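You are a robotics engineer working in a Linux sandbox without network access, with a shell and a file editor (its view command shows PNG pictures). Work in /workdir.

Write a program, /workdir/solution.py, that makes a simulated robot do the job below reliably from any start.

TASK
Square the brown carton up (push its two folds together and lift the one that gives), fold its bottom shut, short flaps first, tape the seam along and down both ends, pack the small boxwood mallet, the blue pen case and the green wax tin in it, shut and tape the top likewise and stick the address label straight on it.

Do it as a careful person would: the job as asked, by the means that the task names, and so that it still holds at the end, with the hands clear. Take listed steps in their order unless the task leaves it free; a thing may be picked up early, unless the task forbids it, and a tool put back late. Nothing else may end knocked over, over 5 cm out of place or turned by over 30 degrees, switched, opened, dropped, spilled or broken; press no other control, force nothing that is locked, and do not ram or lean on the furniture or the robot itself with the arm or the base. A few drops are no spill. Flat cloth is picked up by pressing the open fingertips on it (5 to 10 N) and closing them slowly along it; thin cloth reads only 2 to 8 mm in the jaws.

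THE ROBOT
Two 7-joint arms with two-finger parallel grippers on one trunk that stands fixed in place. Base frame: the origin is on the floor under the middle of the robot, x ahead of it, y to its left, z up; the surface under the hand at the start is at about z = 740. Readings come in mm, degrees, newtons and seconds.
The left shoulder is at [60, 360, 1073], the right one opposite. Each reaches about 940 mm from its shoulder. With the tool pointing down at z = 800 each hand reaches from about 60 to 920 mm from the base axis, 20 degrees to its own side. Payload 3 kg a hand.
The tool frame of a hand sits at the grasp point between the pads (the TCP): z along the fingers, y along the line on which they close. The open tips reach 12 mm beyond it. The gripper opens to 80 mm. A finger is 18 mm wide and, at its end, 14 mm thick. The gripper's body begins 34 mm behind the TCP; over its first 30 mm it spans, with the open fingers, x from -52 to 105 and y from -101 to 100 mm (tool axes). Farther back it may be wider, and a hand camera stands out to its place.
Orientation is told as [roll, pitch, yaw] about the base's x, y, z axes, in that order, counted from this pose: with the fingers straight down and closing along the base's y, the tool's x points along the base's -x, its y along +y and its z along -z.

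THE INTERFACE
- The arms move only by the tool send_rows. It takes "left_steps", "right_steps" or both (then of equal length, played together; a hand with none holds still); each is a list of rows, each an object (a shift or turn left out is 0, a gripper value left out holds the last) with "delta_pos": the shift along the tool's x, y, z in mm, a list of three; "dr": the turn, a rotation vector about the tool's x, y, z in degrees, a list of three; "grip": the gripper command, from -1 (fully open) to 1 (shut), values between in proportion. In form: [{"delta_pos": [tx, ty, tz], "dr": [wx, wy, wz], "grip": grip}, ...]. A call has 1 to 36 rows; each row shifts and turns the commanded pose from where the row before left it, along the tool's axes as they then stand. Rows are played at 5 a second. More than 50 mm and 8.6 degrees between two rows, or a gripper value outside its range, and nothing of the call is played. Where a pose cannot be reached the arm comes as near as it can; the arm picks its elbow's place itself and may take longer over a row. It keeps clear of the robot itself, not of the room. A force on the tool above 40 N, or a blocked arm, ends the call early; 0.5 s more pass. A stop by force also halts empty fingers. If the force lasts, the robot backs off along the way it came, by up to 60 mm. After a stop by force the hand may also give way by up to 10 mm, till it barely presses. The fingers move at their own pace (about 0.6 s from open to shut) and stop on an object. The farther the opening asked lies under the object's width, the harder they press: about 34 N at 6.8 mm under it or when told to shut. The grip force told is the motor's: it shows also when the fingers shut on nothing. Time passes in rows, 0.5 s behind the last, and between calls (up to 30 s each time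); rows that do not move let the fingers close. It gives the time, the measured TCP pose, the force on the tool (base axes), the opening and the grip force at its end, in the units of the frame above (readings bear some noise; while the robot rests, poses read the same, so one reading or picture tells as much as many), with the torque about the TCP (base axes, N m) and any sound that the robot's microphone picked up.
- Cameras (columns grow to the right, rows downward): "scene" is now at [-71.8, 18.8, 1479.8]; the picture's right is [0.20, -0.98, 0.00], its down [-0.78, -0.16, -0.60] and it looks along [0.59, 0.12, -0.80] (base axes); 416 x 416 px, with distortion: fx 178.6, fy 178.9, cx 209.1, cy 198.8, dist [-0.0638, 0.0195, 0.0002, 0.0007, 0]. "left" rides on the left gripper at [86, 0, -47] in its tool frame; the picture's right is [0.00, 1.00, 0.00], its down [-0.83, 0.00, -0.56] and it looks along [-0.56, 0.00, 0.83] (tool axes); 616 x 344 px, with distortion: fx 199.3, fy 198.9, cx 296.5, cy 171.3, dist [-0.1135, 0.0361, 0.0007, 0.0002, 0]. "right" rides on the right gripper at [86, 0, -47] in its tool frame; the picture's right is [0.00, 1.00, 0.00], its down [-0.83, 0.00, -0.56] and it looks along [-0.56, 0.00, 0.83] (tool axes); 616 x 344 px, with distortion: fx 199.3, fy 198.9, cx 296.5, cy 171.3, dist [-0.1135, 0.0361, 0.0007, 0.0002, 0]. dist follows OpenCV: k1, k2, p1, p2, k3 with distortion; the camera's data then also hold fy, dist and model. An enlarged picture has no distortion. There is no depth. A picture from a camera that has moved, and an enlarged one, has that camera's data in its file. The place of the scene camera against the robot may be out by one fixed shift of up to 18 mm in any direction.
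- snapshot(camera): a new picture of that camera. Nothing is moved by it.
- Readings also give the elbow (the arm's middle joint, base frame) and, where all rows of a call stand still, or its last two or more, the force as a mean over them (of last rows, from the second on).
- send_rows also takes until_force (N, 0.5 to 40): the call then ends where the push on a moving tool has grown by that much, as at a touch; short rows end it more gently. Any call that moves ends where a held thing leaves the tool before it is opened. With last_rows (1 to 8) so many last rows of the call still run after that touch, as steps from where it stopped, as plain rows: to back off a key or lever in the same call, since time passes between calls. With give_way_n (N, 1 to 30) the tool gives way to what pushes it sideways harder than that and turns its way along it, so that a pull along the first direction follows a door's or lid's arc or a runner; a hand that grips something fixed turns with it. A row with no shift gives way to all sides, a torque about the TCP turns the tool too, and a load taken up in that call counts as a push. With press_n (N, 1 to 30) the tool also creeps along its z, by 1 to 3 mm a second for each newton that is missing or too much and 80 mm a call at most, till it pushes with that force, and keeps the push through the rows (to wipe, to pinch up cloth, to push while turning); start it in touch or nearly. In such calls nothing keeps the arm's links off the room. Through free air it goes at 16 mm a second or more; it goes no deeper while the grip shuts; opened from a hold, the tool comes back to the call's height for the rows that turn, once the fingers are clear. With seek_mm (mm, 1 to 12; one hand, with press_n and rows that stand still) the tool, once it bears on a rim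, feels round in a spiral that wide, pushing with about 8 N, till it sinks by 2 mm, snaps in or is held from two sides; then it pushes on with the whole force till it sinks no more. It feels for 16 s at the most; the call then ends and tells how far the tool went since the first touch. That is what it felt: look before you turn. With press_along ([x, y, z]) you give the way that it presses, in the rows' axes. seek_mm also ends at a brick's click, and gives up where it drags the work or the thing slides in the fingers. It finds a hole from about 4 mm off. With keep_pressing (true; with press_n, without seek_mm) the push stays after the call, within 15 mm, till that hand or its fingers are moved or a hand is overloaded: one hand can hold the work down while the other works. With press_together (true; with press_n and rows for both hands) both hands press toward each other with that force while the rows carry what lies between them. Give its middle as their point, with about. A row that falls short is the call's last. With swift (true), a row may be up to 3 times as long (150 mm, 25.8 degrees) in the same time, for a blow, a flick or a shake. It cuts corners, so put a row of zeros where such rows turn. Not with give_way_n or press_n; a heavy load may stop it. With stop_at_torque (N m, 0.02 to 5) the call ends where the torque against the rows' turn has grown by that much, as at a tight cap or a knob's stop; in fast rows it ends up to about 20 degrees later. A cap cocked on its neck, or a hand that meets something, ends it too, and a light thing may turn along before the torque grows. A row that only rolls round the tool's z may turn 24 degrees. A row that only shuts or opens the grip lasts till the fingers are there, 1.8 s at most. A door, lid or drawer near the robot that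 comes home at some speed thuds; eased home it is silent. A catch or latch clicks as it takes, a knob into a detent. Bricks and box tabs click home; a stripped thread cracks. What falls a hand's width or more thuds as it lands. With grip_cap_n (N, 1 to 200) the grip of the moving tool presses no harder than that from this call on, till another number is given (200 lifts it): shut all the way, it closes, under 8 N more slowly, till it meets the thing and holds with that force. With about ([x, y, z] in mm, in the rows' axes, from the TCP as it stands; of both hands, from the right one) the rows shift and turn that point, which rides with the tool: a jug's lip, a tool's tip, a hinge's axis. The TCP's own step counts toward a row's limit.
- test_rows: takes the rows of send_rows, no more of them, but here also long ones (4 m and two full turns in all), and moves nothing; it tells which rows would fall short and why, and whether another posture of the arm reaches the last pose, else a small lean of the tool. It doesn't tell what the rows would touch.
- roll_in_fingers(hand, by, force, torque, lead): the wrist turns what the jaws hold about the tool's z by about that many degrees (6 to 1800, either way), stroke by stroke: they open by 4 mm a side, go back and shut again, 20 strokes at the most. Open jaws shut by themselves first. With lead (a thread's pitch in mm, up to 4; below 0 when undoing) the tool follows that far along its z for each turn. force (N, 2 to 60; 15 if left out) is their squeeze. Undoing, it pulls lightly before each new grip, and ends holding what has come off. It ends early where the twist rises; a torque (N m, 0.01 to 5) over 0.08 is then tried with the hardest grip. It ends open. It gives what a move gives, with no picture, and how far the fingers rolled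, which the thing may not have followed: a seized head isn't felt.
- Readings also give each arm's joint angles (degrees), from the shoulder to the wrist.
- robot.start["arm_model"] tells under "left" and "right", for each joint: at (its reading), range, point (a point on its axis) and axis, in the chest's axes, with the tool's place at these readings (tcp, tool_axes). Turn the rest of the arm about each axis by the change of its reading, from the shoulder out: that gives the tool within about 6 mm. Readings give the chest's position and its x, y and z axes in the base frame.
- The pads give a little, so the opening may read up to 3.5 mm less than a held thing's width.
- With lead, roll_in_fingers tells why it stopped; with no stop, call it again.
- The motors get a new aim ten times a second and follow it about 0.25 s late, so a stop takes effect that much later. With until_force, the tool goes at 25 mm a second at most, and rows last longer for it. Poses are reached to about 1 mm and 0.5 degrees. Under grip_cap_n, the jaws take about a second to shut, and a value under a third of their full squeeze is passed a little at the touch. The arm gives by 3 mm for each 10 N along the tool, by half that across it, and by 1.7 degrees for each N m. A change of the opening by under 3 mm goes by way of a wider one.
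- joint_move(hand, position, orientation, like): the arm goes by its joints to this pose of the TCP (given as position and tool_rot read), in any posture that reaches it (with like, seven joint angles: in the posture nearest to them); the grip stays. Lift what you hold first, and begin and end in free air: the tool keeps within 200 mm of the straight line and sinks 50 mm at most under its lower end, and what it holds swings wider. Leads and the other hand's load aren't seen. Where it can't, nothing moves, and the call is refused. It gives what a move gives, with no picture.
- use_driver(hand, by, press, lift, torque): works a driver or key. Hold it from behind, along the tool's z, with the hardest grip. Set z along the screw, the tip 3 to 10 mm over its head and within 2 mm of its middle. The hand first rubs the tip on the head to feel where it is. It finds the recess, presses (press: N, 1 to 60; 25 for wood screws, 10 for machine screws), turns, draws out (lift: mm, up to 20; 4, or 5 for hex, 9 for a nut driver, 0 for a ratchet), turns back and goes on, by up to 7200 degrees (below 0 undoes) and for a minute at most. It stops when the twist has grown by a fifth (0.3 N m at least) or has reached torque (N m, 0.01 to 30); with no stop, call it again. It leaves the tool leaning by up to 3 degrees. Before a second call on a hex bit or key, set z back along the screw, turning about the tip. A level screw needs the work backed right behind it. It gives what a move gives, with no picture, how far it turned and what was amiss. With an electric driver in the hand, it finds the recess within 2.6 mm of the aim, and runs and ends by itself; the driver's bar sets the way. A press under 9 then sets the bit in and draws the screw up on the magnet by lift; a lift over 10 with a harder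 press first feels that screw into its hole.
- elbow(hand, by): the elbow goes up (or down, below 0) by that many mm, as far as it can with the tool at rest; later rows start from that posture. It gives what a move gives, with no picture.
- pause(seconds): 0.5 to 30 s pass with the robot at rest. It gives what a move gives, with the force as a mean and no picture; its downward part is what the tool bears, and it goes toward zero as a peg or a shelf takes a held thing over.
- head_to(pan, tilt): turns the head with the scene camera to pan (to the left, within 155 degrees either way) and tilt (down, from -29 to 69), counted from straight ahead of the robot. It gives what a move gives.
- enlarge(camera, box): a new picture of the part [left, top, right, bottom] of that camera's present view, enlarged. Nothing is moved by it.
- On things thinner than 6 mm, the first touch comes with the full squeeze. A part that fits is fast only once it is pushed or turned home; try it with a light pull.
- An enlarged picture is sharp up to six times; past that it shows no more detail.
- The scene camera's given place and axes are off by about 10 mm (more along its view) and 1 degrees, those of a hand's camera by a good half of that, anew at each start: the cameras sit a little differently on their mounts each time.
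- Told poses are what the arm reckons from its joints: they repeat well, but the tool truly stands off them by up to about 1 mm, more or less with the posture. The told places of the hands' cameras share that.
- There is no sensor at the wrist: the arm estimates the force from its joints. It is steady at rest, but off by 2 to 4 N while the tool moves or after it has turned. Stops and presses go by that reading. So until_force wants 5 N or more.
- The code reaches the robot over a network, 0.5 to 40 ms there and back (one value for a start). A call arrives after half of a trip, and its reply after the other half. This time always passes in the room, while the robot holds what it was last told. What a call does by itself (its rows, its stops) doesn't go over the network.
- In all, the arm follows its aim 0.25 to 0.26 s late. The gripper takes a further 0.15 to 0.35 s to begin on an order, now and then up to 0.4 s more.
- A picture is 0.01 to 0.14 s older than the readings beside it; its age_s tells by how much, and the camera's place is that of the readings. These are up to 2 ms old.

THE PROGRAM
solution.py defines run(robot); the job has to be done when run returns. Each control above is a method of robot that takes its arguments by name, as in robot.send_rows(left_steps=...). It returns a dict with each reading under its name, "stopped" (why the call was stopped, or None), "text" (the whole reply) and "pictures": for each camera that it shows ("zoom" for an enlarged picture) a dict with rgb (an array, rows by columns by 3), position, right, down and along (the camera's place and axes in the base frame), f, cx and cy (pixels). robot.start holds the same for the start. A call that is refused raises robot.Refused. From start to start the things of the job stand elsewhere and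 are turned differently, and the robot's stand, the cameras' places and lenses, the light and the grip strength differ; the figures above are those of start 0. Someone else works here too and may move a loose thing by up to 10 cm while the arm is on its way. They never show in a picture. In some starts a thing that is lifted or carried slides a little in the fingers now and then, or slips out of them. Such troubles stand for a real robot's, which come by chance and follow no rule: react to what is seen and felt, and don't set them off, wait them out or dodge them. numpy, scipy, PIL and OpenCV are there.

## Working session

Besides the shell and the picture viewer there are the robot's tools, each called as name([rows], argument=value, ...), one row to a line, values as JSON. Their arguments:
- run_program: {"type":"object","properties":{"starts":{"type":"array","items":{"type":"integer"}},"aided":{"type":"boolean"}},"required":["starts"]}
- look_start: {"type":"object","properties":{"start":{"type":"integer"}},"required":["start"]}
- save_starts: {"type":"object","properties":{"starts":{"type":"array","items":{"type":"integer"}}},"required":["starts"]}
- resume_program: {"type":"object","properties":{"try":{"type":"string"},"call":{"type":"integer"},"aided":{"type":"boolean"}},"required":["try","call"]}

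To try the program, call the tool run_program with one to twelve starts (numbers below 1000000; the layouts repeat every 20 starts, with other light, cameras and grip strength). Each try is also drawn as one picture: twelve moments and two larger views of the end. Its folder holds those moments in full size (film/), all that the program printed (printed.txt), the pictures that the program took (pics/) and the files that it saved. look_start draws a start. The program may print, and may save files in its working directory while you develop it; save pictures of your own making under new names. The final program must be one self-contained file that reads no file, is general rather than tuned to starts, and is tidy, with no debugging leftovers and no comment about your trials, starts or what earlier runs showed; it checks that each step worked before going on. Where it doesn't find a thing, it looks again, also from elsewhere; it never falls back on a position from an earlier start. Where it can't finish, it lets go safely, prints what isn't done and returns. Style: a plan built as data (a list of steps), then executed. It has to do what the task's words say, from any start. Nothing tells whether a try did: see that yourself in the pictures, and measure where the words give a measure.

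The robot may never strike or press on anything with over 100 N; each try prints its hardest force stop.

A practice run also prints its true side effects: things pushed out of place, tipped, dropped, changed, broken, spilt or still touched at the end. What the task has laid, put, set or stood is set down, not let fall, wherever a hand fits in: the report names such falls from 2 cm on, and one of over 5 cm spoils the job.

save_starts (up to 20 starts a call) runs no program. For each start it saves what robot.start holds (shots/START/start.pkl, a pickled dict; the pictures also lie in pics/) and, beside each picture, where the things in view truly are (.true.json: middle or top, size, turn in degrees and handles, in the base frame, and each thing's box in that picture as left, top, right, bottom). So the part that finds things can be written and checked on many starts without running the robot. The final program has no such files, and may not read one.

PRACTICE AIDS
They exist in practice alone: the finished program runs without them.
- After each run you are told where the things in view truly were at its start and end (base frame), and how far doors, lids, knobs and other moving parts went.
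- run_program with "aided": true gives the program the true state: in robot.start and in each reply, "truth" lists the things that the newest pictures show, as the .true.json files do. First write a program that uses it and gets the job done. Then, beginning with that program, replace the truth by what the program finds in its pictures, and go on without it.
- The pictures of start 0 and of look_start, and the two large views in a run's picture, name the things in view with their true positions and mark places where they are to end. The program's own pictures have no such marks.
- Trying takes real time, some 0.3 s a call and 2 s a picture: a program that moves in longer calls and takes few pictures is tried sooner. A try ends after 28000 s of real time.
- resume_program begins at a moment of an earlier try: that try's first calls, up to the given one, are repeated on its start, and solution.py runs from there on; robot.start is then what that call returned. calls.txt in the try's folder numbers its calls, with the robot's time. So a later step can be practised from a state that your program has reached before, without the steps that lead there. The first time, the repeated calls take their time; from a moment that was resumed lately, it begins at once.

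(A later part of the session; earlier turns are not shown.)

run_program(starts=[0,1,2,3,4,5,6,7,8,9], aided=true)

```text
start 0: the program ran to its end; ended at 18 s after 17 calls; force stops 0; side effects: none; picture: runs/052_start0/film.png
truly, at the start (base frame, mm): brown carton middle [410.0, -5.0, 742.0], turned -90.0 degrees; small boxwood mallet middle [299.0, 252.0, 765.0], turned 0.0 degrees; brown carton inside top [365.0, -5.0, 828.0], turned -90.0 degrees; blue pen case middle [463.0, 255.0, 752.0], turned -88.0 degrees; green wax tin middle [385.0, 210.0, 752.0], turned -90.0 degrees; address label middle [570.0, 235.0, 815.0], turned -90.0 degrees; brown carton left wall middle [410.0, 30.0, 749.0], turned to 2.0 degrees (shut 90.0, open 0.0); brown carton left bottom flap middle [320.0, 30.0, 749.0], turned to 0.0 degrees (shut 90.0, open 0.0); brown carton left top flap middle [500.0, 30.0, 749.0], turned to 0.0 degrees (shut 90.0, open 0.0); brown carton front bottom flap middle [316.0, -5.0, 742.0], turned to 0.0 degrees (shut 90.0, open 0.0); brown carton front top flap middle [504.0, -5.0, 742.0], turned to 0.0 degrees (shut 90.0, open 0.0); brown carton back wall middle [410.0, -175.0, 752.0], turned to 178.0 degrees (shut 90.0, open 0.0); label feeder middle [596.0, 235.0, 777.0], turned -90.0 degrees; brown carton back bottom flap middle [316.0, -175.0, 752.0], turned to 0.0 degrees (shut 90.0, open 0.0); brown carton back top flap middle [504.0, -175.0, 752.0], turned to 0.0 degrees (shut 90.0, open 0.0)
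truly, at the end (base frame, mm): brown carton middle [410.0, -5.0, 742.0], turned -90.0 degrees; small boxwood mallet middle [299.0, 252.0, 765.0], turned 0.0 degrees; brown carton inside top [365.0, -5.0, 828.0], turned -90.0 degrees; blue pen case middle [463.0, 255.0, 752.0], turned -88.0 degrees; green wax tin middle [385.0, 210.0, 752.0], turned -90.0 degrees; address label middle [570.0, 235.0, 815.0], turned -90.0 degrees; blue tape gun middle [419.0, -416.0, 769.0], turned 10.0 degrees; label feeder middle [596.0, 235.0, 777.0], turned -90.0 degrees; brown carton back wall middle [410.0, -175.0, 752.0], turned to 178.0 degrees (shut 90.0, open 0.0); brown carton back top flap middle [504.0, -175.0, 752.0], turned to 0.0 degrees (shut 90.0, open 0.0); brown carton back bottom flap middle [316.0, -175.0, 752.0], turned to 0.0 degrees (shut 90.0, open 0.0)
truly, parts that move: brown carton left wall turns from 90 (shut) to 0 (open) degrees: 2 at the start, 2 to 2 on the way, 2 at the end; brown carton left bottom flap turns from 90 (shut) to 0 (open) degrees: 0 at the start, 0 to 0 on the way, 0 at the end; brown carton left top flap turns from 90 (shut) to 0 (open) degrees: 0 at the start, 0 to 0 on the way, 0 at the end; brown carton front bottom flap turns from 90 (shut) to 0 (open) degrees: 0 at the start, 0 to 0 on the way, 0 at the end; brown carton front top flap turns from 90 (shut) to 0 (open) degrees: 0 at the start, 0 to 0 on the way, 0 at the end; brown carton back wall turns from 90 (shut) to 0 (open) degrees: 178 at the start, 178 to 178 on the way, 178 at the end; brown carton back bottom flap turns from 90 (shut) to 0 (open) degrees: 0 at the start, 0 to 0 on the way, 0 at the end; brown carton back top flap turns from 90 (shut) to 0 (open) degrees: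 0 at the start, 0 to 0 on the way, 0 at the end

start 1: the program ran to its end; ended at 17 s after 17 calls; force stops 0; side effects: none; picture: runs/052_start1/film.png
truly, at the start (base frame, mm): brown carton middle [558.0, -3.0, 742.0], turned -95.0 degrees; small boxwood mallet middle [490.0, 254.0, 765.0], turned -1.0 degrees; brown carton inside top [514.0, 1.0, 828.0], turned -95.0 degrees; blue pen case middle [696.0, 211.0, 752.0], turned -95.0 degrees; green wax tin middle [611.0, 173.0, 752.0], turned -71.0 degrees; address label middle [826.0, 132.0, 815.0], turned -80.0 degrees; brown carton back wall middle [543.0, -173.0, 752.0], turned to 178.0 degrees (shut 90.0, open 0.0); brown carton back bottom flap middle [450.0, -164.0, 752.0], turned to 0.0 degrees (shut 90.0, open 0.0); brown carton back top flap middle [637.0, -181.0, 752.0], turned to 0.0 degrees (shut 90.0, open 0.0); brown carton front bottom flap middle [465.0, 5.0, 742.0], turned to 0.0 degrees (shut 90.0, open 0.0); brown carton left wall middle [561.0, 32.0, 749.0], turned to 2.0 degrees (shut 90.0, open 0.0); brown carton left bottom flap middle [472.0, 40.0, 749.0], turned to 0.0 degrees (shut 90.0, open 0.0); brown carton front top flap middle [652.0, -12.0, 742.0], turned to 0.0 degrees (shut 90.0, open 0.0); brown carton left top flap middle [651.0, 24.0, 749.0], turned to 0.0 degrees (shut 90.0, open 0.0); blue tape gun middle [710.0, -427.0, 769.0], turned 10.0 degrees
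truly, at the end (base frame, mm): brown carton middle [558.0, -3.0, 742.0], turned -95.0 degrees; small boxwood mallet middle [490.0, 254.0, 765.0], turned -1.0 degrees; brown carton inside top [514.0, 1.0, 828.0], turned -95.0 degrees; blue pen case middle [696.0, 211.0, 752.0], turned -95.0 degrees; green wax tin middle [611.0, 173.0, 752.0], turned -71.0 degrees; address label middle [826.0, 132.0, 815.0], turned -80.0 degrees; brown carton back bottom flap middle [450.0, -164.0, 752.0], turned to 0.0 degrees (shut 90.0, open 0.0); brown carton back wall middle [543.0, -173.0, 752.0], turned to 178.0 degrees (shut 90.0, open 0.0)
truly, parts that move: brown carton back wall turns from 90 (shut) to 0 (open) degrees: 178 at the start, 178 to 178 on the way, 178 at the end; brown carton back bottom flap turns from 90 (shut) to 0 (open) degrees: 0 at the start, 0 to 0 on the way, 0 at the end; brown carton back top flap turns from 90 (shut) to 0 (open) degrees: 0 at the start, 0 to 0 on the way, 0 at the end; brown carton front bottom flap turns from 90 (shut) to 0 (open) degrees: 0 at the start, 0 to 0 on the way, 0 at the end; brown carton left wall turns from 90 (shut) to 0 (open) degrees: 2 at the start, 2 to 2 on the way, 2 at the end; brown carton left bottom flap turns from 90 (shut) to 0 (open) degrees: 0 at the start, 0 to 0 on the way, 0 at the end; brown carton front top flap turns from 90 (shut) to 0 (open) degrees: 0 at the start, 0 to 0 on the way, 0 at the end; brown carton left top flap turns from 90 (shut) to 0 (open) degrees: 0 at the start, 0 to 0 on the way, 0 at the end

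start 2: the program ran to its end; ended at 17 s after 17 calls; force stops 0; side effects: none; picture: runs/052_start2/film.png
truly, at the start (base frame, mm): brown carton middle [374.0, 96.0, 742.0], turned -85.0 degrees; small boxwood mallet middle [290.0, 345.0, 765.0], turned -12.0 degrees; brown carton inside top [329.0, 93.0, 828.0], turned -85.0 degrees; blue pen case middle [497.0, 493.0, 752.0], turned -22.0 degrees; green wax tin middle [430.0, 313.0, 752.0], turned -117.0 degrees; address label middle [549.0, 287.0, 815.0], turned -105.0 degrees; brown carton back top flap middle [481.0, -65.0, 752.0], turned to 0.0 degrees (shut 90.0, open 0.0); brown carton front top flap middle [467.0, 104.0, 742.0], turned to 0.0 degrees (shut 90.0, open 0.0); brown carton left top flap middle [460.0, 139.0, 749.0], turned to 0.0 degrees (shut 90.0, open 0.0); leaflet middle [800.0, -191.0, 873.0], turned -85.0 degrees; label feeder middle [574.0, 280.0, 777.0], turned -105.0 degrees; brown carton back wall middle [387.0, -73.0, 752.0], turned to 178.0 degrees (shut 90.0, open 0.0); brown carton left wall middle [371.0, 131.0, 749.0], turned to 2.0 degrees (shut 90.0, open 0.0)
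truly, at the end (base frame, mm): brown carton middle [374.0, 96.0, 742.0], turned -85.0 degrees; small boxwood mallet middle [290.0, 345.0, 765.0], turned -12.0 degrees; brown carton inside top [329.0, 93.0, 828.0], turned -85.0 degrees; blue pen case middle [497.0, 493.0, 752.0], turned -22.0 degrees; green wax tin middle [430.0, 313.0, 752.0], turned -117.0 degrees; address label middle [549.0, 287.0, 815.0], turned -105.0 degrees; blue tape gun middle [462.0, -309.0, 769.0], turned 8.0 degrees; label feeder middle [574.0, 280.0, 777.0], turned -105.0 degrees; brown carton left top flap middle [460.0, 139.0, 749.0], turned to 0.0 degrees (shut 90.0, open 0.0); brown carton left wall middle [371.0, 131.0, 749.0], turned to 2.0 degrees (shut 90.0, open 0.0)
truly, parts that move: brown carton back top flap turns from 90 (shut) to 0 (open) degrees: 0 at the start, 0 to 0 on the way, 0 at the end; brown carton front top flap turns from 90 (shut) to 0 (open) degrees: 0 at the start, 0 to 0 on the way, 0 at the end; brown carton left top flap turns from 90 (shut) to 0 (open) degrees: 0 at the start, 0 to 0 on the way, 0 at the end; brown carton back wall turns from 90 (shut) to 0 (open) degrees: 178 at the start, 178 to 178 on the way, 178 at the end; brown carton left wall turns from 90 (shut) to 0 (open) degrees: 2 at the start, 2 to 2 on the way, 2 at the end; brown carton back bottom flap turns from 90 (shut) to 0 (open) degrees: 0 at the start, 0 to 0 on the way, 0 at the end; brown carton left bottom flap turns from 90 (shut) to 0 (open) degrees: 0 at the start, 0 to 0 on the way, 0 at the end; brown carton front bottom flap turns from 90 (shut) to 0 (open) degrees: 0 at the start, 0 to 0 on the way, 0 at the end

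start 3: the program ran to its end; ended at 18 s after 17 calls; force stops 0; side effects: none; picture: runs/052_start3/film.png
truly, at the start (base frame, mm): brown carton middle [399.0, 3.0, 742.0], turned -65.0 degrees; small boxwood mallet middle [374.0, 316.0, 765.0], turned 25.0 degrees; brown carton inside top [359.0, -16.0, 828.0], turned -65.0 degrees; blue pen case middle [525.0, 264.0, 752.0], turned 113.0 degrees; green wax tin middle [652.0, 94.0, 752.0], turned -110.0 degrees; address label middle [645.0, 288.0, 815.0], turned -107.0 degrees; label feeder middle [670.0, 280.0, 777.0], turned -107.0 degrees; brown carton left wall middle [385.0, 35.0, 749.0], turned to 2.0 degrees (shut 90.0, open 0.0); brown carton back wall middle [470.0, -151.0, 752.0], turned to 178.0 degrees (shut 90.0, open 0.0); brown carton left bottom flap middle [303.0, -2.0, 749.0], turned to 0.0 degrees (shut 90.0, open 0.0); brown carton front bottom flap middle [314.0, -36.0, 742.0], turned to 0.0 degrees (shut 90.0, open 0.0); brown carton back bottom flap middle [384.0, -190.0, 752.0], turned to 0.0 degrees (shut 90.0, open 0.0); brown carton left top flap middle [466.0, 72.0, 749.0], turned to 0.0 degrees (shut 90.0, open 0.0); brown carton front top flap middle [484.0, 42.0, 742.0], turned to 0.0 degrees (shut 90.0, open 0.0); brown carton back top flap middle [555.0, -112.0, 752.0], turned to 0.0 degrees (shut 90.0, open 0.0)
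truly, at the end (base frame, mm): brown carton middle [399.0, 3.0, 742.0], turned -65.0 degrees; small boxwood mallet middle [374.0, 316.0, 765.0], turned 25.0 degrees; brown carton inside top [359.0, -16.0, 828.0], turned -65.0 degrees; blue pen case middle [525.0, 264.0, 752.0], turned 113.0 degrees; green wax tin middle [652.0, 94.0, 752.0], turned -110.0 degrees; address label middle [645.0, 288.0, 815.0], turned -107.0 degrees; blue tape gun middle [554.0, -400.0, 769.0], turned 20.0 degrees; brown carton back bottom flap middle [384.0, -190.0, 752.0], turned to 0.0 degrees (shut 90.0, open 0.0); brown carton back wall middle [470.0, -151.0, 752.0], turned to 178.0 degrees (shut 90.0, open 0.0); label feeder middle [670.0, 280.0, 777.0], turned -107.0 degrees
truly, parts that move: brown carton left wall turns from 90 (shut) to 0 (open) degrees: 2 at the start, 2 to 2 on the way, 2 at the end; brown carton back wall turns from 90 (shut) to 0 (open) degrees: 178 at the start, 178 to 178 on the way, 178 at the end; brown carton left bottom flap turns from 90 (shut) to 0 (open) degrees: 0 at the start, 0 to 0 on the way, 0 at the end; brown carton front bottom flap turns from 90 (shut) to 0 (open) degrees: 0 at the start, 0 to 0 on the way, 0 at the end; brown carton back bottom flap turns from 90 (shut) to 0 (open) degrees: 0 at the start, 0 to 0 on the way, 0 at the end; brown carton left top flap turns from 90 (shut) to 0 (open) degrees: 0 at the start, 0 to 0 on the way, 0 at the end; brown carton front top flap turns from 90 (shut) to 0 (open) degrees: 0 at the start, 0 to 0 on the way, 0 at the end; brown carton back top flap turns from 90 (shut) to 0 (open) degrees: 0 at the start, 0 to 0 on the way, 0 at the end

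start 4: the program ran to its end; ended at 17 s after 17 calls; force stops 0; side effects: none; picture: runs/052_start4/film.png
truly, at the start (base frame, mm): small boxwood mallet middle [491.0, 283.0, 765.0], turned -1.0 degrees; brown carton inside top [580.0, -44.0, 828.0], turned -84.0 degrees; blue pen case middle [682.0, 275.0, 752.0], turned -80.0 degrees; green wax tin middle [583.0, 259.0, 752.0], turned 130.0 degrees; address label middle [775.0, 293.0, 815.0], turned -102.0 degrees; brown carton left bottom flap middle [531.0, -14.0, 749.0], turned to 0.0 degrees (shut 90.0, open 0.0); brown carton front bottom flap middle [531.0, -50.0, 742.0], turned to 0.0 degrees (shut 90.0, open 0.0); brown carton left wall middle [620.0, -5.0, 749.0], turned to 2.0 degrees (shut 90.0, open 0.0); brown carton back bottom flap middle [549.0, -219.0, 752.0], turned to 0.0 degrees (shut 90.0, open 0.0); brown carton back wall middle [642.0, -209.0, 752.0], turned to 178.0 degrees (shut 90.0, open 0.0); brown carton left top flap middle [710.0, 5.0, 749.0], turned to 0.0 degrees (shut 90.0, open 0.0); brown carton back top flap middle [735.0, -199.0, 752.0], turned to 0.0 degrees (shut 90.0, open 0.0); label feeder middle [801.0, 287.0, 777.0], turned -102.0 degrees
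truly, at the end (base frame, mm): small boxwood mallet middle [491.0, 283.0, 765.0], turned -1.0 degrees; brown carton inside top [580.0, -44.0, 828.0], turned -84.0 degrees; blue pen case middle [682.0, 275.0, 752.0], turned -80.0 degrees; green wax tin middle [583.0, 259.0, 752.0], turned 130.0 degrees; address label middle [775.0, 293.0, 815.0], turned -102.0 degrees; brown carton back bottom flap middle [549.0, -219.0, 752.0], turned to 0.0 degrees (shut 90.0, open 0.0)
truly, parts that move: brown carton left bottom flap turns from 90 (shut) to 0 (open) degrees: 0 at the start, 0 to 0 on the way, 0 at the end; brown carton front bottom flap turns from 90 (shut) to 0 (open) degrees: 0 at the start, 0 to 0 on the way, 0 at the end; brown carton left wall turns from 90 (shut) to 0 (open) degrees: 2 at the start, 2 to 2 on the way, 2 at the end; brown carton back bottom flap turns from 90 (shut) to 0 (open) degrees: 0 at the start, 0 to 0 on the way, 0 at the end; brown carton back wall turns from 90 (shut) to 0 (open) degrees: 178 at the start, 178 to 178 on the way, 178 at the end; brown carton left top flap turns from 90 (shut) to 0 (open) degrees: 0 at the start, 0 to 0 on the way, 0 at the end; brown carton back top flap turns from 90 (shut) to 0 (open) degrees: 0 at the start, 0 to 0 on the way, 0 at the end; brown carton right bottom flap turns from 90 (shut) to 0 (open) degrees: -0 at the start, -0 to -0 on the way, -0 at the end

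start 5: the program ran to its end; ended at 17 s after 17 calls; force stops 0; side effects: none; picture: runs/052_start5/film.png
truly, at the start (base frame, mm): brown carton middle [561.0, -48.0, 742.0], turned -106.0 degrees; small boxwood mallet middle [375.0, 287.0, 765.0], turned 3.0 degrees; brown carton inside top [519.0, -35.0, 828.0], turned -106.0 degrees; blue pen case middle [613.0, 202.0, 752.0], turned 44.0 degrees; green wax tin middle [481.0, 262.0, 752.0], turned 55.0 degrees; address label middle [742.0, 199.0, 815.0], turned -77.0 degrees; brown carton front bottom flap middle [471.0, -21.0, 742.0], turned to 0.0 degrees (shut 90.0, open 0.0); brown carton left bottom flap middle [485.0, 11.0, 749.0], turned to 0.0 degrees (shut 90.0, open 0.0); brown carton back bottom flap middle [423.0, -184.0, 752.0], turned to 0.0 degrees (shut 90.0, open 0.0); label feeder middle [767.0, 204.0, 777.0], turned -77.0 degrees; brown carton left wall middle [571.0, -14.0, 749.0], turned to 2.0 degrees (shut 90.0, open 0.0); brown carton back wall middle [513.0, -211.0, 752.0], turned to 178.0 degrees (shut 90.0, open 0.0); brown carton left top flap middle [658.0, -39.0, 749.0], turned to 0.0 degrees (shut 90.0, open 0.0); brown carton front top flap middle [651.0, -74.0, 742.0], turned to 0.0 degrees (shut 90.0, open 0.0); brown carton back top flap middle [603.0, -237.0, 752.0], turned to 0.0 degrees (shut 90.0, open 0.0)
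truly, at the end (base frame, mm): brown carton middle [561.0, -48.0, 742.0], turned -106.0 degrees; small boxwood mallet middle [375.0, 287.0, 765.0], turned 3.0 degrees; brown carton inside top [519.0, -35.0, 828.0], turned -106.0 degrees; blue pen case middle [613.0, 202.0, 752.0], turned 44.0 degrees; green wax tin middle [481.0, 262.0, 752.0], turned 55.0 degrees; address label middle [742.0, 199.0, 815.0], turned -77.0 degrees; blue tape gun middle [544.0, -445.0, 769.0], turned 21.0 degrees; brown carton back bottom flap middle [423.0, -184.0, 752.0], turned to 0.0 degrees (shut 90.0, open 0.0); brown carton back wall middle [513.0, -211.0, 752.0], turned to 178.0 degrees (shut 90.0, open 0.0); brown carton back top flap middle [603.0, -237.0, 752.0], turned to 0.0 degrees (shut 90.0, open 0.0)
truly, parts that move: brown carton front bottom flap turns from 90 (shut) to 0 (open) degrees: 0 at the start, 0 to 0 on the way, 0 at the end; brown carton left bottom flap turns from 90 (shut) to 0 (open) degrees: 0 at the start, 0 to 0 on the way, 0 at the end; brown carton back bottom flap turns from 90 (shut) to 0 (open) degrees: 0 at the start, 0 to 0 on the way, 0 at the end; brown carton left wall turns from 90 (shut) to 0 (open) degrees: 2 at the start, 2 to 2 on the way, 2 at the end; brown carton back wall turns from 90 (shut) to 0 (open) degrees: 178 at the start, 178 to 178 on the way, 178 at the end; brown carton left top flap turns from 90 (shut) to 0 (open) degrees: 0 at the start, 0 to 0 on the way, 0 at the end; brown carton front top flap turns from 90 (shut) to 0 (open) degrees: 0 at the start, 0 to 0 on the way, 0 at the end; brown carton back top flap turns from 90 (shut) to 0 (open) degrees: 0 at the start, 0 to 0 on the way, 0 at the end

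start 6: the program ran to its end; ended at 17 s after 17 calls; force stops 0; side effects: none; picture: runs/052_start6/film.png
truly, at the start (base frame, mm): brown carton middle [533.0, -31.0, 742.0], turned -25.0 degrees; small boxwood mallet middle [385.0, 246.0, 765.0], turned 5.0 degrees; brown carton inside top [514.0, -72.0, 828.0], turned -25.0 degrees; blue pen case middle [628.0, 242.0, 752.0], turned -80.0 degrees; green wax tin middle [520.0, 198.0, 752.0], turned -81.0 degrees; address label middle [738.0, 172.0, 815.0], turned -108.0 degrees; brown carton left top flap middle [539.0, 65.0, 749.0], turned to 0.0 degrees (shut 90.0, open 0.0); brown carton front top flap middle [573.0, 54.0, 742.0], turned to 0.0 degrees (shut 90.0, open 0.0); label feeder middle [763.0, 164.0, 777.0], turned -108.0 degrees; brown carton left bottom flap middle [463.0, -98.0, 749.0], turned to 0.0 degrees (shut 90.0, open 0.0); brown carton front bottom flap middle [493.0, -116.0, 742.0], turned to 0.0 degrees (shut 90.0, open 0.0); brown carton back bottom flap middle [647.0, -188.0, 752.0], turned to 0.0 degrees (shut 90.0, open 0.0); brown carton left wall middle [501.0, -16.0, 749.0], turned to 2.0 degrees (shut 90.0, open 0.0); brown carton back wall middle [687.0, -103.0, 752.0], turned to 178.0 degrees (shut 90.0, open 0.0); brown carton back top flap middle [727.0, -18.0, 752.0], turned to 0.0 degrees (shut 90.0, open 0.0); blue tape gun middle [611.0, -395.0, 769.0], turned 7.0 degrees
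truly, at the end (base frame, mm): brown carton middle [533.0, -31.0, 742.0], turned -25.0 degrees; small boxwood mallet middle [385.0, 246.0, 765.0], turned 5.0 degrees; brown carton inside top [514.0, -72.0, 828.0], turned -25.0 degrees; blue pen case middle [628.0, 242.0, 752.0], turned -80.0 degrees; green wax tin middle [520.0, 198.0, 752.0], turned -81.0 degrees; address label middle [738.0, 172.0, 815.0], turned -108.0 degrees; blue tape gun middle [611.0, -395.0, 769.0], turned 7.0 degrees
truly, parts that move: brown carton left top flap turns from 90 (shut) to 0 (open) degrees: 0 at the start, 0 to 0 on the way, 0 at the end; brown carton front top flap turns from 90 (shut) to 0 (open) degrees: 0 at the start, 0 to 0 on the way, 0 at the end; brown carton left bottom flap turns from 90 (shut) to 0 (open) degrees: 0 at the start, 0 to 0 on the way, 0 at the end; brown carton front bottom flap turns from 90 (shut) to 0 (open) degrees: 0 at the start, 0 to 0 on the way, 0 at the end; brown carton back bottom flap turns from 90 (shut) to 0 (open) degrees: 0 at the start, 0 to 0 on the way, 0 at the end; brown carton left wall turns from 90 (shut) to 0 (open) degrees: 2 at the start, 2 to 2 on the way, 2 at the end; brown carton back wall turns from 90 (shut) to 0 (open) degrees: 178 at the start, 178 to 178 on the way, 178 at the end; brown carton back top flap turns from 90 (shut) to 0 (open) degrees: 0 at the start, 0 to 0 on the way, 0 at the end

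start 7: the program ran to its end; ended at 16 s after 17 calls; force stops 0; side effects: none; picture: runs/052_start7/film.png
truly, at the start (base frame, mm): brown carton middle [377.0, 20.0, 742.0], turned -73.0 degrees; small boxwood mallet middle [348.0, 286.0, 765.0], turned 3.0 degrees; brown carton inside top [335.0, 7.0, 828.0], turned -73.0 degrees; blue pen case middle [566.0, 340.0, 752.0], turned -82.0 degrees; green wax tin middle [541.0, 202.0, 752.0], turned 66.0 degrees; address label middle [682.0, 224.0, 815.0], turned -101.0 degrees; brown carton back wall middle [426.0, -142.0, 752.0], turned to 178.0 degrees (shut 90.0, open 0.0); brown carton back top flap middle [516.0, -115.0, 752.0], turned to 0.0 degrees (shut 90.0, open 0.0); brown carton back bottom flap middle [337.0, -169.0, 752.0], turned to 0.0 degrees (shut 90.0, open 0.0); brown carton left wall middle [367.0, 54.0, 749.0], turned to 2.0 degrees (shut 90.0, open 0.0); brown carton front top flap middle [467.0, 48.0, 742.0], turned to 0.0 degrees (shut 90.0, open 0.0); brown carton front bottom flap middle [287.0, -7.0, 742.0], turned to 0.0 degrees (shut 90.0, open 0.0); brown carton left top flap middle [453.0, 80.0, 749.0], turned to 0.0 degrees (shut 90.0, open 0.0); brown carton left bottom flap middle [281.0, 28.0, 749.0], turned to 0.0 degrees (shut 90.0, open 0.0); blue tape gun middle [512.0, -326.0, 769.0], turned 17.0 degrees; label feeder middle [707.0, 219.0, 777.0], turned -101.0 degrees
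truly, at the end (base frame, mm): brown carton middle [377.0, 20.0, 742.0], turned -73.0 degrees; small boxwood mallet middle [348.0, 286.0, 765.0], turned 3.0 degrees; brown carton inside top [335.0, 7.0, 828.0], turned -73.0 degrees; blue pen case middle [566.0, 340.0, 752.0], turned -82.0 degrees; green wax tin middle [541.0, 202.0, 752.0], turned 66.0 degrees; address label middle [682.0, 224.0, 815.0], turned -101.0 degrees; blue tape gun middle [512.0, -326.0, 769.0], turned 17.0 degrees; brown carton back bottom flap middle [337.0, -169.0, 752.0], turned to 0.0 degrees (shut 90.0, open 0.0); brown carton back wall middle [426.0, -142.0, 752.0], turned to 178.0 degrees (shut 90.0, open 0.0); brown carton back top flap middle [516.0, -115.0, 752.0], turned to 0.0 degrees (shut 90.0, open 0.0)
truly, parts that move: brown carton back wall turns from 90 (shut) to 0 (open) degrees: 178 at the start, 178 to 178 on the way, 178 at the end; brown carton back top flap turns from 90 (shut) to 0 (open) degrees: 0 at the start, 0 to 0 on the way, 0 at the end; brown carton back bottom flap turns from 90 (shut) to 0 (open) degrees: 0 at the start, 0 to 0 on the way, 0 at the end; brown carton left wall turns from 90 (shut) to 0 (open) degrees: 2 at the start, 2 to 2 on the way, 2 at the end; brown carton front top flap turns from 90 (shut) to 0 (open) degrees: 0 at the start, 0 to 0 on the way, 0 at the end; brown carton front bottom flap turns from 90 (shut) to 0 (open) degrees: 0 at the start, 0 to 0 on the way, 0 at the end; brown carton left top flap turns from 90 (shut) to 0 (open) degrees: 0 at the start, 0 to 0 on the way, 0 at the end; brown carton left bottom flap turns from 90 (shut) to 0 (open) degrees: 0 at the start, 0 to 0 on the way, 0 at the end

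start 8: the program ran to its end; ended at 16 s after 17 calls; force stops 0; side effects: none; picture: runs/052_start8/film.png
truly, at the start (base frame, mm): small boxwood mallet middle [289.0, 274.0, 765.0], turned -11.0 degrees; brown carton inside top [406.0, 73.0, 828.0], turned -114.0 degrees; blue pen case middle [469.0, 288.0, 752.0], turned -85.0 degrees; green wax tin middle [395.0, 316.0, 752.0], turned 95.0 degrees; address label middle [612.0, 317.0, 815.0], turned -120.0 degrees; brown carton back wall middle [378.0, -100.0, 752.0], turned to 178.0 degrees (shut 90.0, open 0.0); brown carton back top flap middle [464.0, -138.0, 752.0], turned to 0.0 degrees (shut 90.0, open 0.0); brown carton back bottom flap middle [292.0, -62.0, 752.0], turned to 0.0 degrees (shut 90.0, open 0.0); brown carton left wall middle [461.0, 87.0, 749.0], turned to 2.0 degrees (shut 90.0, open 0.0); brown carton front top flap middle [533.0, 17.0, 742.0], turned to 0.0 degrees (shut 90.0, open 0.0); brown carton front bottom flap middle [361.0, 93.0, 742.0], turned to 0.0 degrees (shut 90.0, open 0.0); brown carton left top flap middle [543.0, 51.0, 749.0], turned to 0.0 degrees (shut 90.0, open 0.0); brown carton left bottom flap middle [379.0, 124.0, 749.0], turned to 0.0 degrees (shut 90.0, open 0.0); label feeder middle [635.0, 304.0, 777.0], turned -120.0 degrees
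truly, at the end (base frame, mm): small boxwood mallet middle [289.0, 274.0, 765.0], turned -11.0 degrees; brown carton inside top [406.0, 73.0, 828.0], turned -114.0 degrees; blue pen case middle [469.0, 288.0, 752.0], turned -85.0 degrees; green wax tin middle [395.0, 316.0, 752.0], turned 95.0 degrees; address label middle [612.0, 317.0, 815.0], turned -120.0 degrees; blue tape gun middle [423.0, -347.0, 769.0], turned 25.0 degrees; label feeder middle [635.0, 304.0, 777.0], turned -120.0 degrees; brown carton back top flap middle [464.0, -138.0, 752.0], turned to 0.0 degrees (shut 90.0, open 0.0); leaflet middle [725.0, -233.0, 873.0], turned -96.0 degrees; brown carton left bottom flap middle [379.0, 124.0, 749.0], turned to 0.0 degrees (shut 90.0, open 0.0); brown carton back wall middle [378.0, -100.0, 752.0], turned to 178.0 degrees (shut 90.0, open 0.0)
truly, parts that move: brown carton back wall turns from 90 (shut) to 0 (open) degrees: 178 at the start, 178 to 178 on the way, 178 at the end; brown carton back top flap turns from 90 (shut) to 0 (open) degrees: 0 at the start, 0 to 0 on the way, 0 at the end; brown carton back bottom flap turns from 90 (shut) to 0 (open) degrees: 0 at the start, 0 to 0 on the way, 0 at the end; brown carton left wall turns from 90 (shut) to 0 (open) degrees: 2 at the start, 2 to 2 on the way, 2 at the end; brown carton front top flap turns from 90 (shut) to 0 (open) degrees: 0 at the start, 0 to 0 on the way, 0 at the end; brown carton front bottom flap turns from 90 (shut) to 0 (open) degrees: 0 at the start, 0 to 0 on the way, 0 at the end; brown carton left top flap turns from 90 (shut) to 0 (open) degrees: 0 at the start, 0 to 0 on the way, 0 at the end; brown carton left bottom flap turns from 90 (shut) to 0 (open) degrees: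 0 at the start, 0 to 0 on the way, 0 at the end

start 9: the program ran to its end; ended at 17 s after 17 calls; force stops 0; side effects: none; picture: runs/052_start9/film.png
truly, at the start (base frame, mm): brown carton middle [556.0, -30.0, 742.0], turned -75.0 degrees; small boxwood mallet middle [493.0, 267.0, 765.0], turned 9.0 degrees; brown carton inside top [513.0, -42.0, 828.0], turned -75.0 degrees; blue pen case middle [651.0, 303.0, 752.0], turned -86.0 degrees; green wax tin middle [608.0, 169.0, 752.0], turned 84.0 degrees; address label middle [751.0, 279.0, 815.0], turned -61.0 degrees; brown carton left bottom flap middle [460.0, -20.0, 749.0], turned to 0.0 degrees (shut 90.0, open 0.0); brown carton front bottom flap middle [465.0, -55.0, 742.0], turned to 0.0 degrees (shut 90.0, open 0.0); brown carton left wall middle [547.0, 4.0, 749.0], turned to 2.0 degrees (shut 90.0, open 0.0); brown carton back bottom flap middle [510.0, -219.0, 752.0], turned to 0.0 degrees (shut 90.0, open 0.0); brown carton back wall middle [600.0, -194.0, 752.0], turned to 178.0 degrees (shut 90.0, open 0.0); brown carton left top flap middle [633.0, 27.0, 749.0], turned to 0.0 degrees (shut 90.0, open 0.0); brown carton front top flap middle [646.0, -6.0, 742.0], turned to 0.0 degrees (shut 90.0, open 0.0); brown carton back top flap middle [691.0, -170.0, 752.0], turned to 0.0 degrees (shut 90.0, open 0.0)
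truly, at the end (base frame, mm): brown carton middle [556.0, -30.0, 742.0], turned -75.0 degrees; small boxwood mallet middle [493.0, 267.0, 765.0], turned 9.0 degrees; brown carton inside top [513.0, -42.0, 828.0], turned -75.0 degrees; blue pen case middle [651.0, 303.0, 752.0], turned -86.0 degrees; green wax tin middle [608.0, 169.0, 752.0], turned 84.0 degrees; address label middle [751.0, 279.0, 815.0], turned -61.0 degrees; brown carton back bottom flap middle [510.0, -219.0, 752.0], turned to 0.0 degrees (shut 90.0, open 0.0); brown carton back wall middle [600.0, -194.0, 752.0], turned to 178.0 degrees (shut 90.0, open 0.0)
truly, parts that move: brown carton left bottom flap turns from 90 (shut) to 0 (open) degrees: 0 at the start, 0 to 0 on the way, 0 at the end; brown carton front bottom flap turns from 90 (shut) to 0 (open) degrees: 0 at the start, 0 to 0 on the way, 0 at the end; brown carton left wall turns from 90 (shut) to 0 (open) degrees: 2 at the start, 2 to 2 on the way, 2 at the end; brown carton back bottom flap turns from 90 (shut) to 0 (open) degrees: 0 at the start, 0 to 0 on the way, 0 at the end; brown carton back wall turns from 90 (shut) to 0 (open) degrees: 178 at the start, 178 to 178 on the way, 178 at the end; brown carton left top flap turns from 90 (shut) to 0 (open) degrees: 0 at the start, 0 to 0 on the way, 0 at the end; brown carton front top flap turns from 90 (shut) to 0 (open) degrees: 0 at the start, 0 to 0 on the way, 0 at the end; brown carton back top flap turns from 90 (shut) to 0 (open) degrees: 0 at the start, 0 to 0 on the way, 0 at the end
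```

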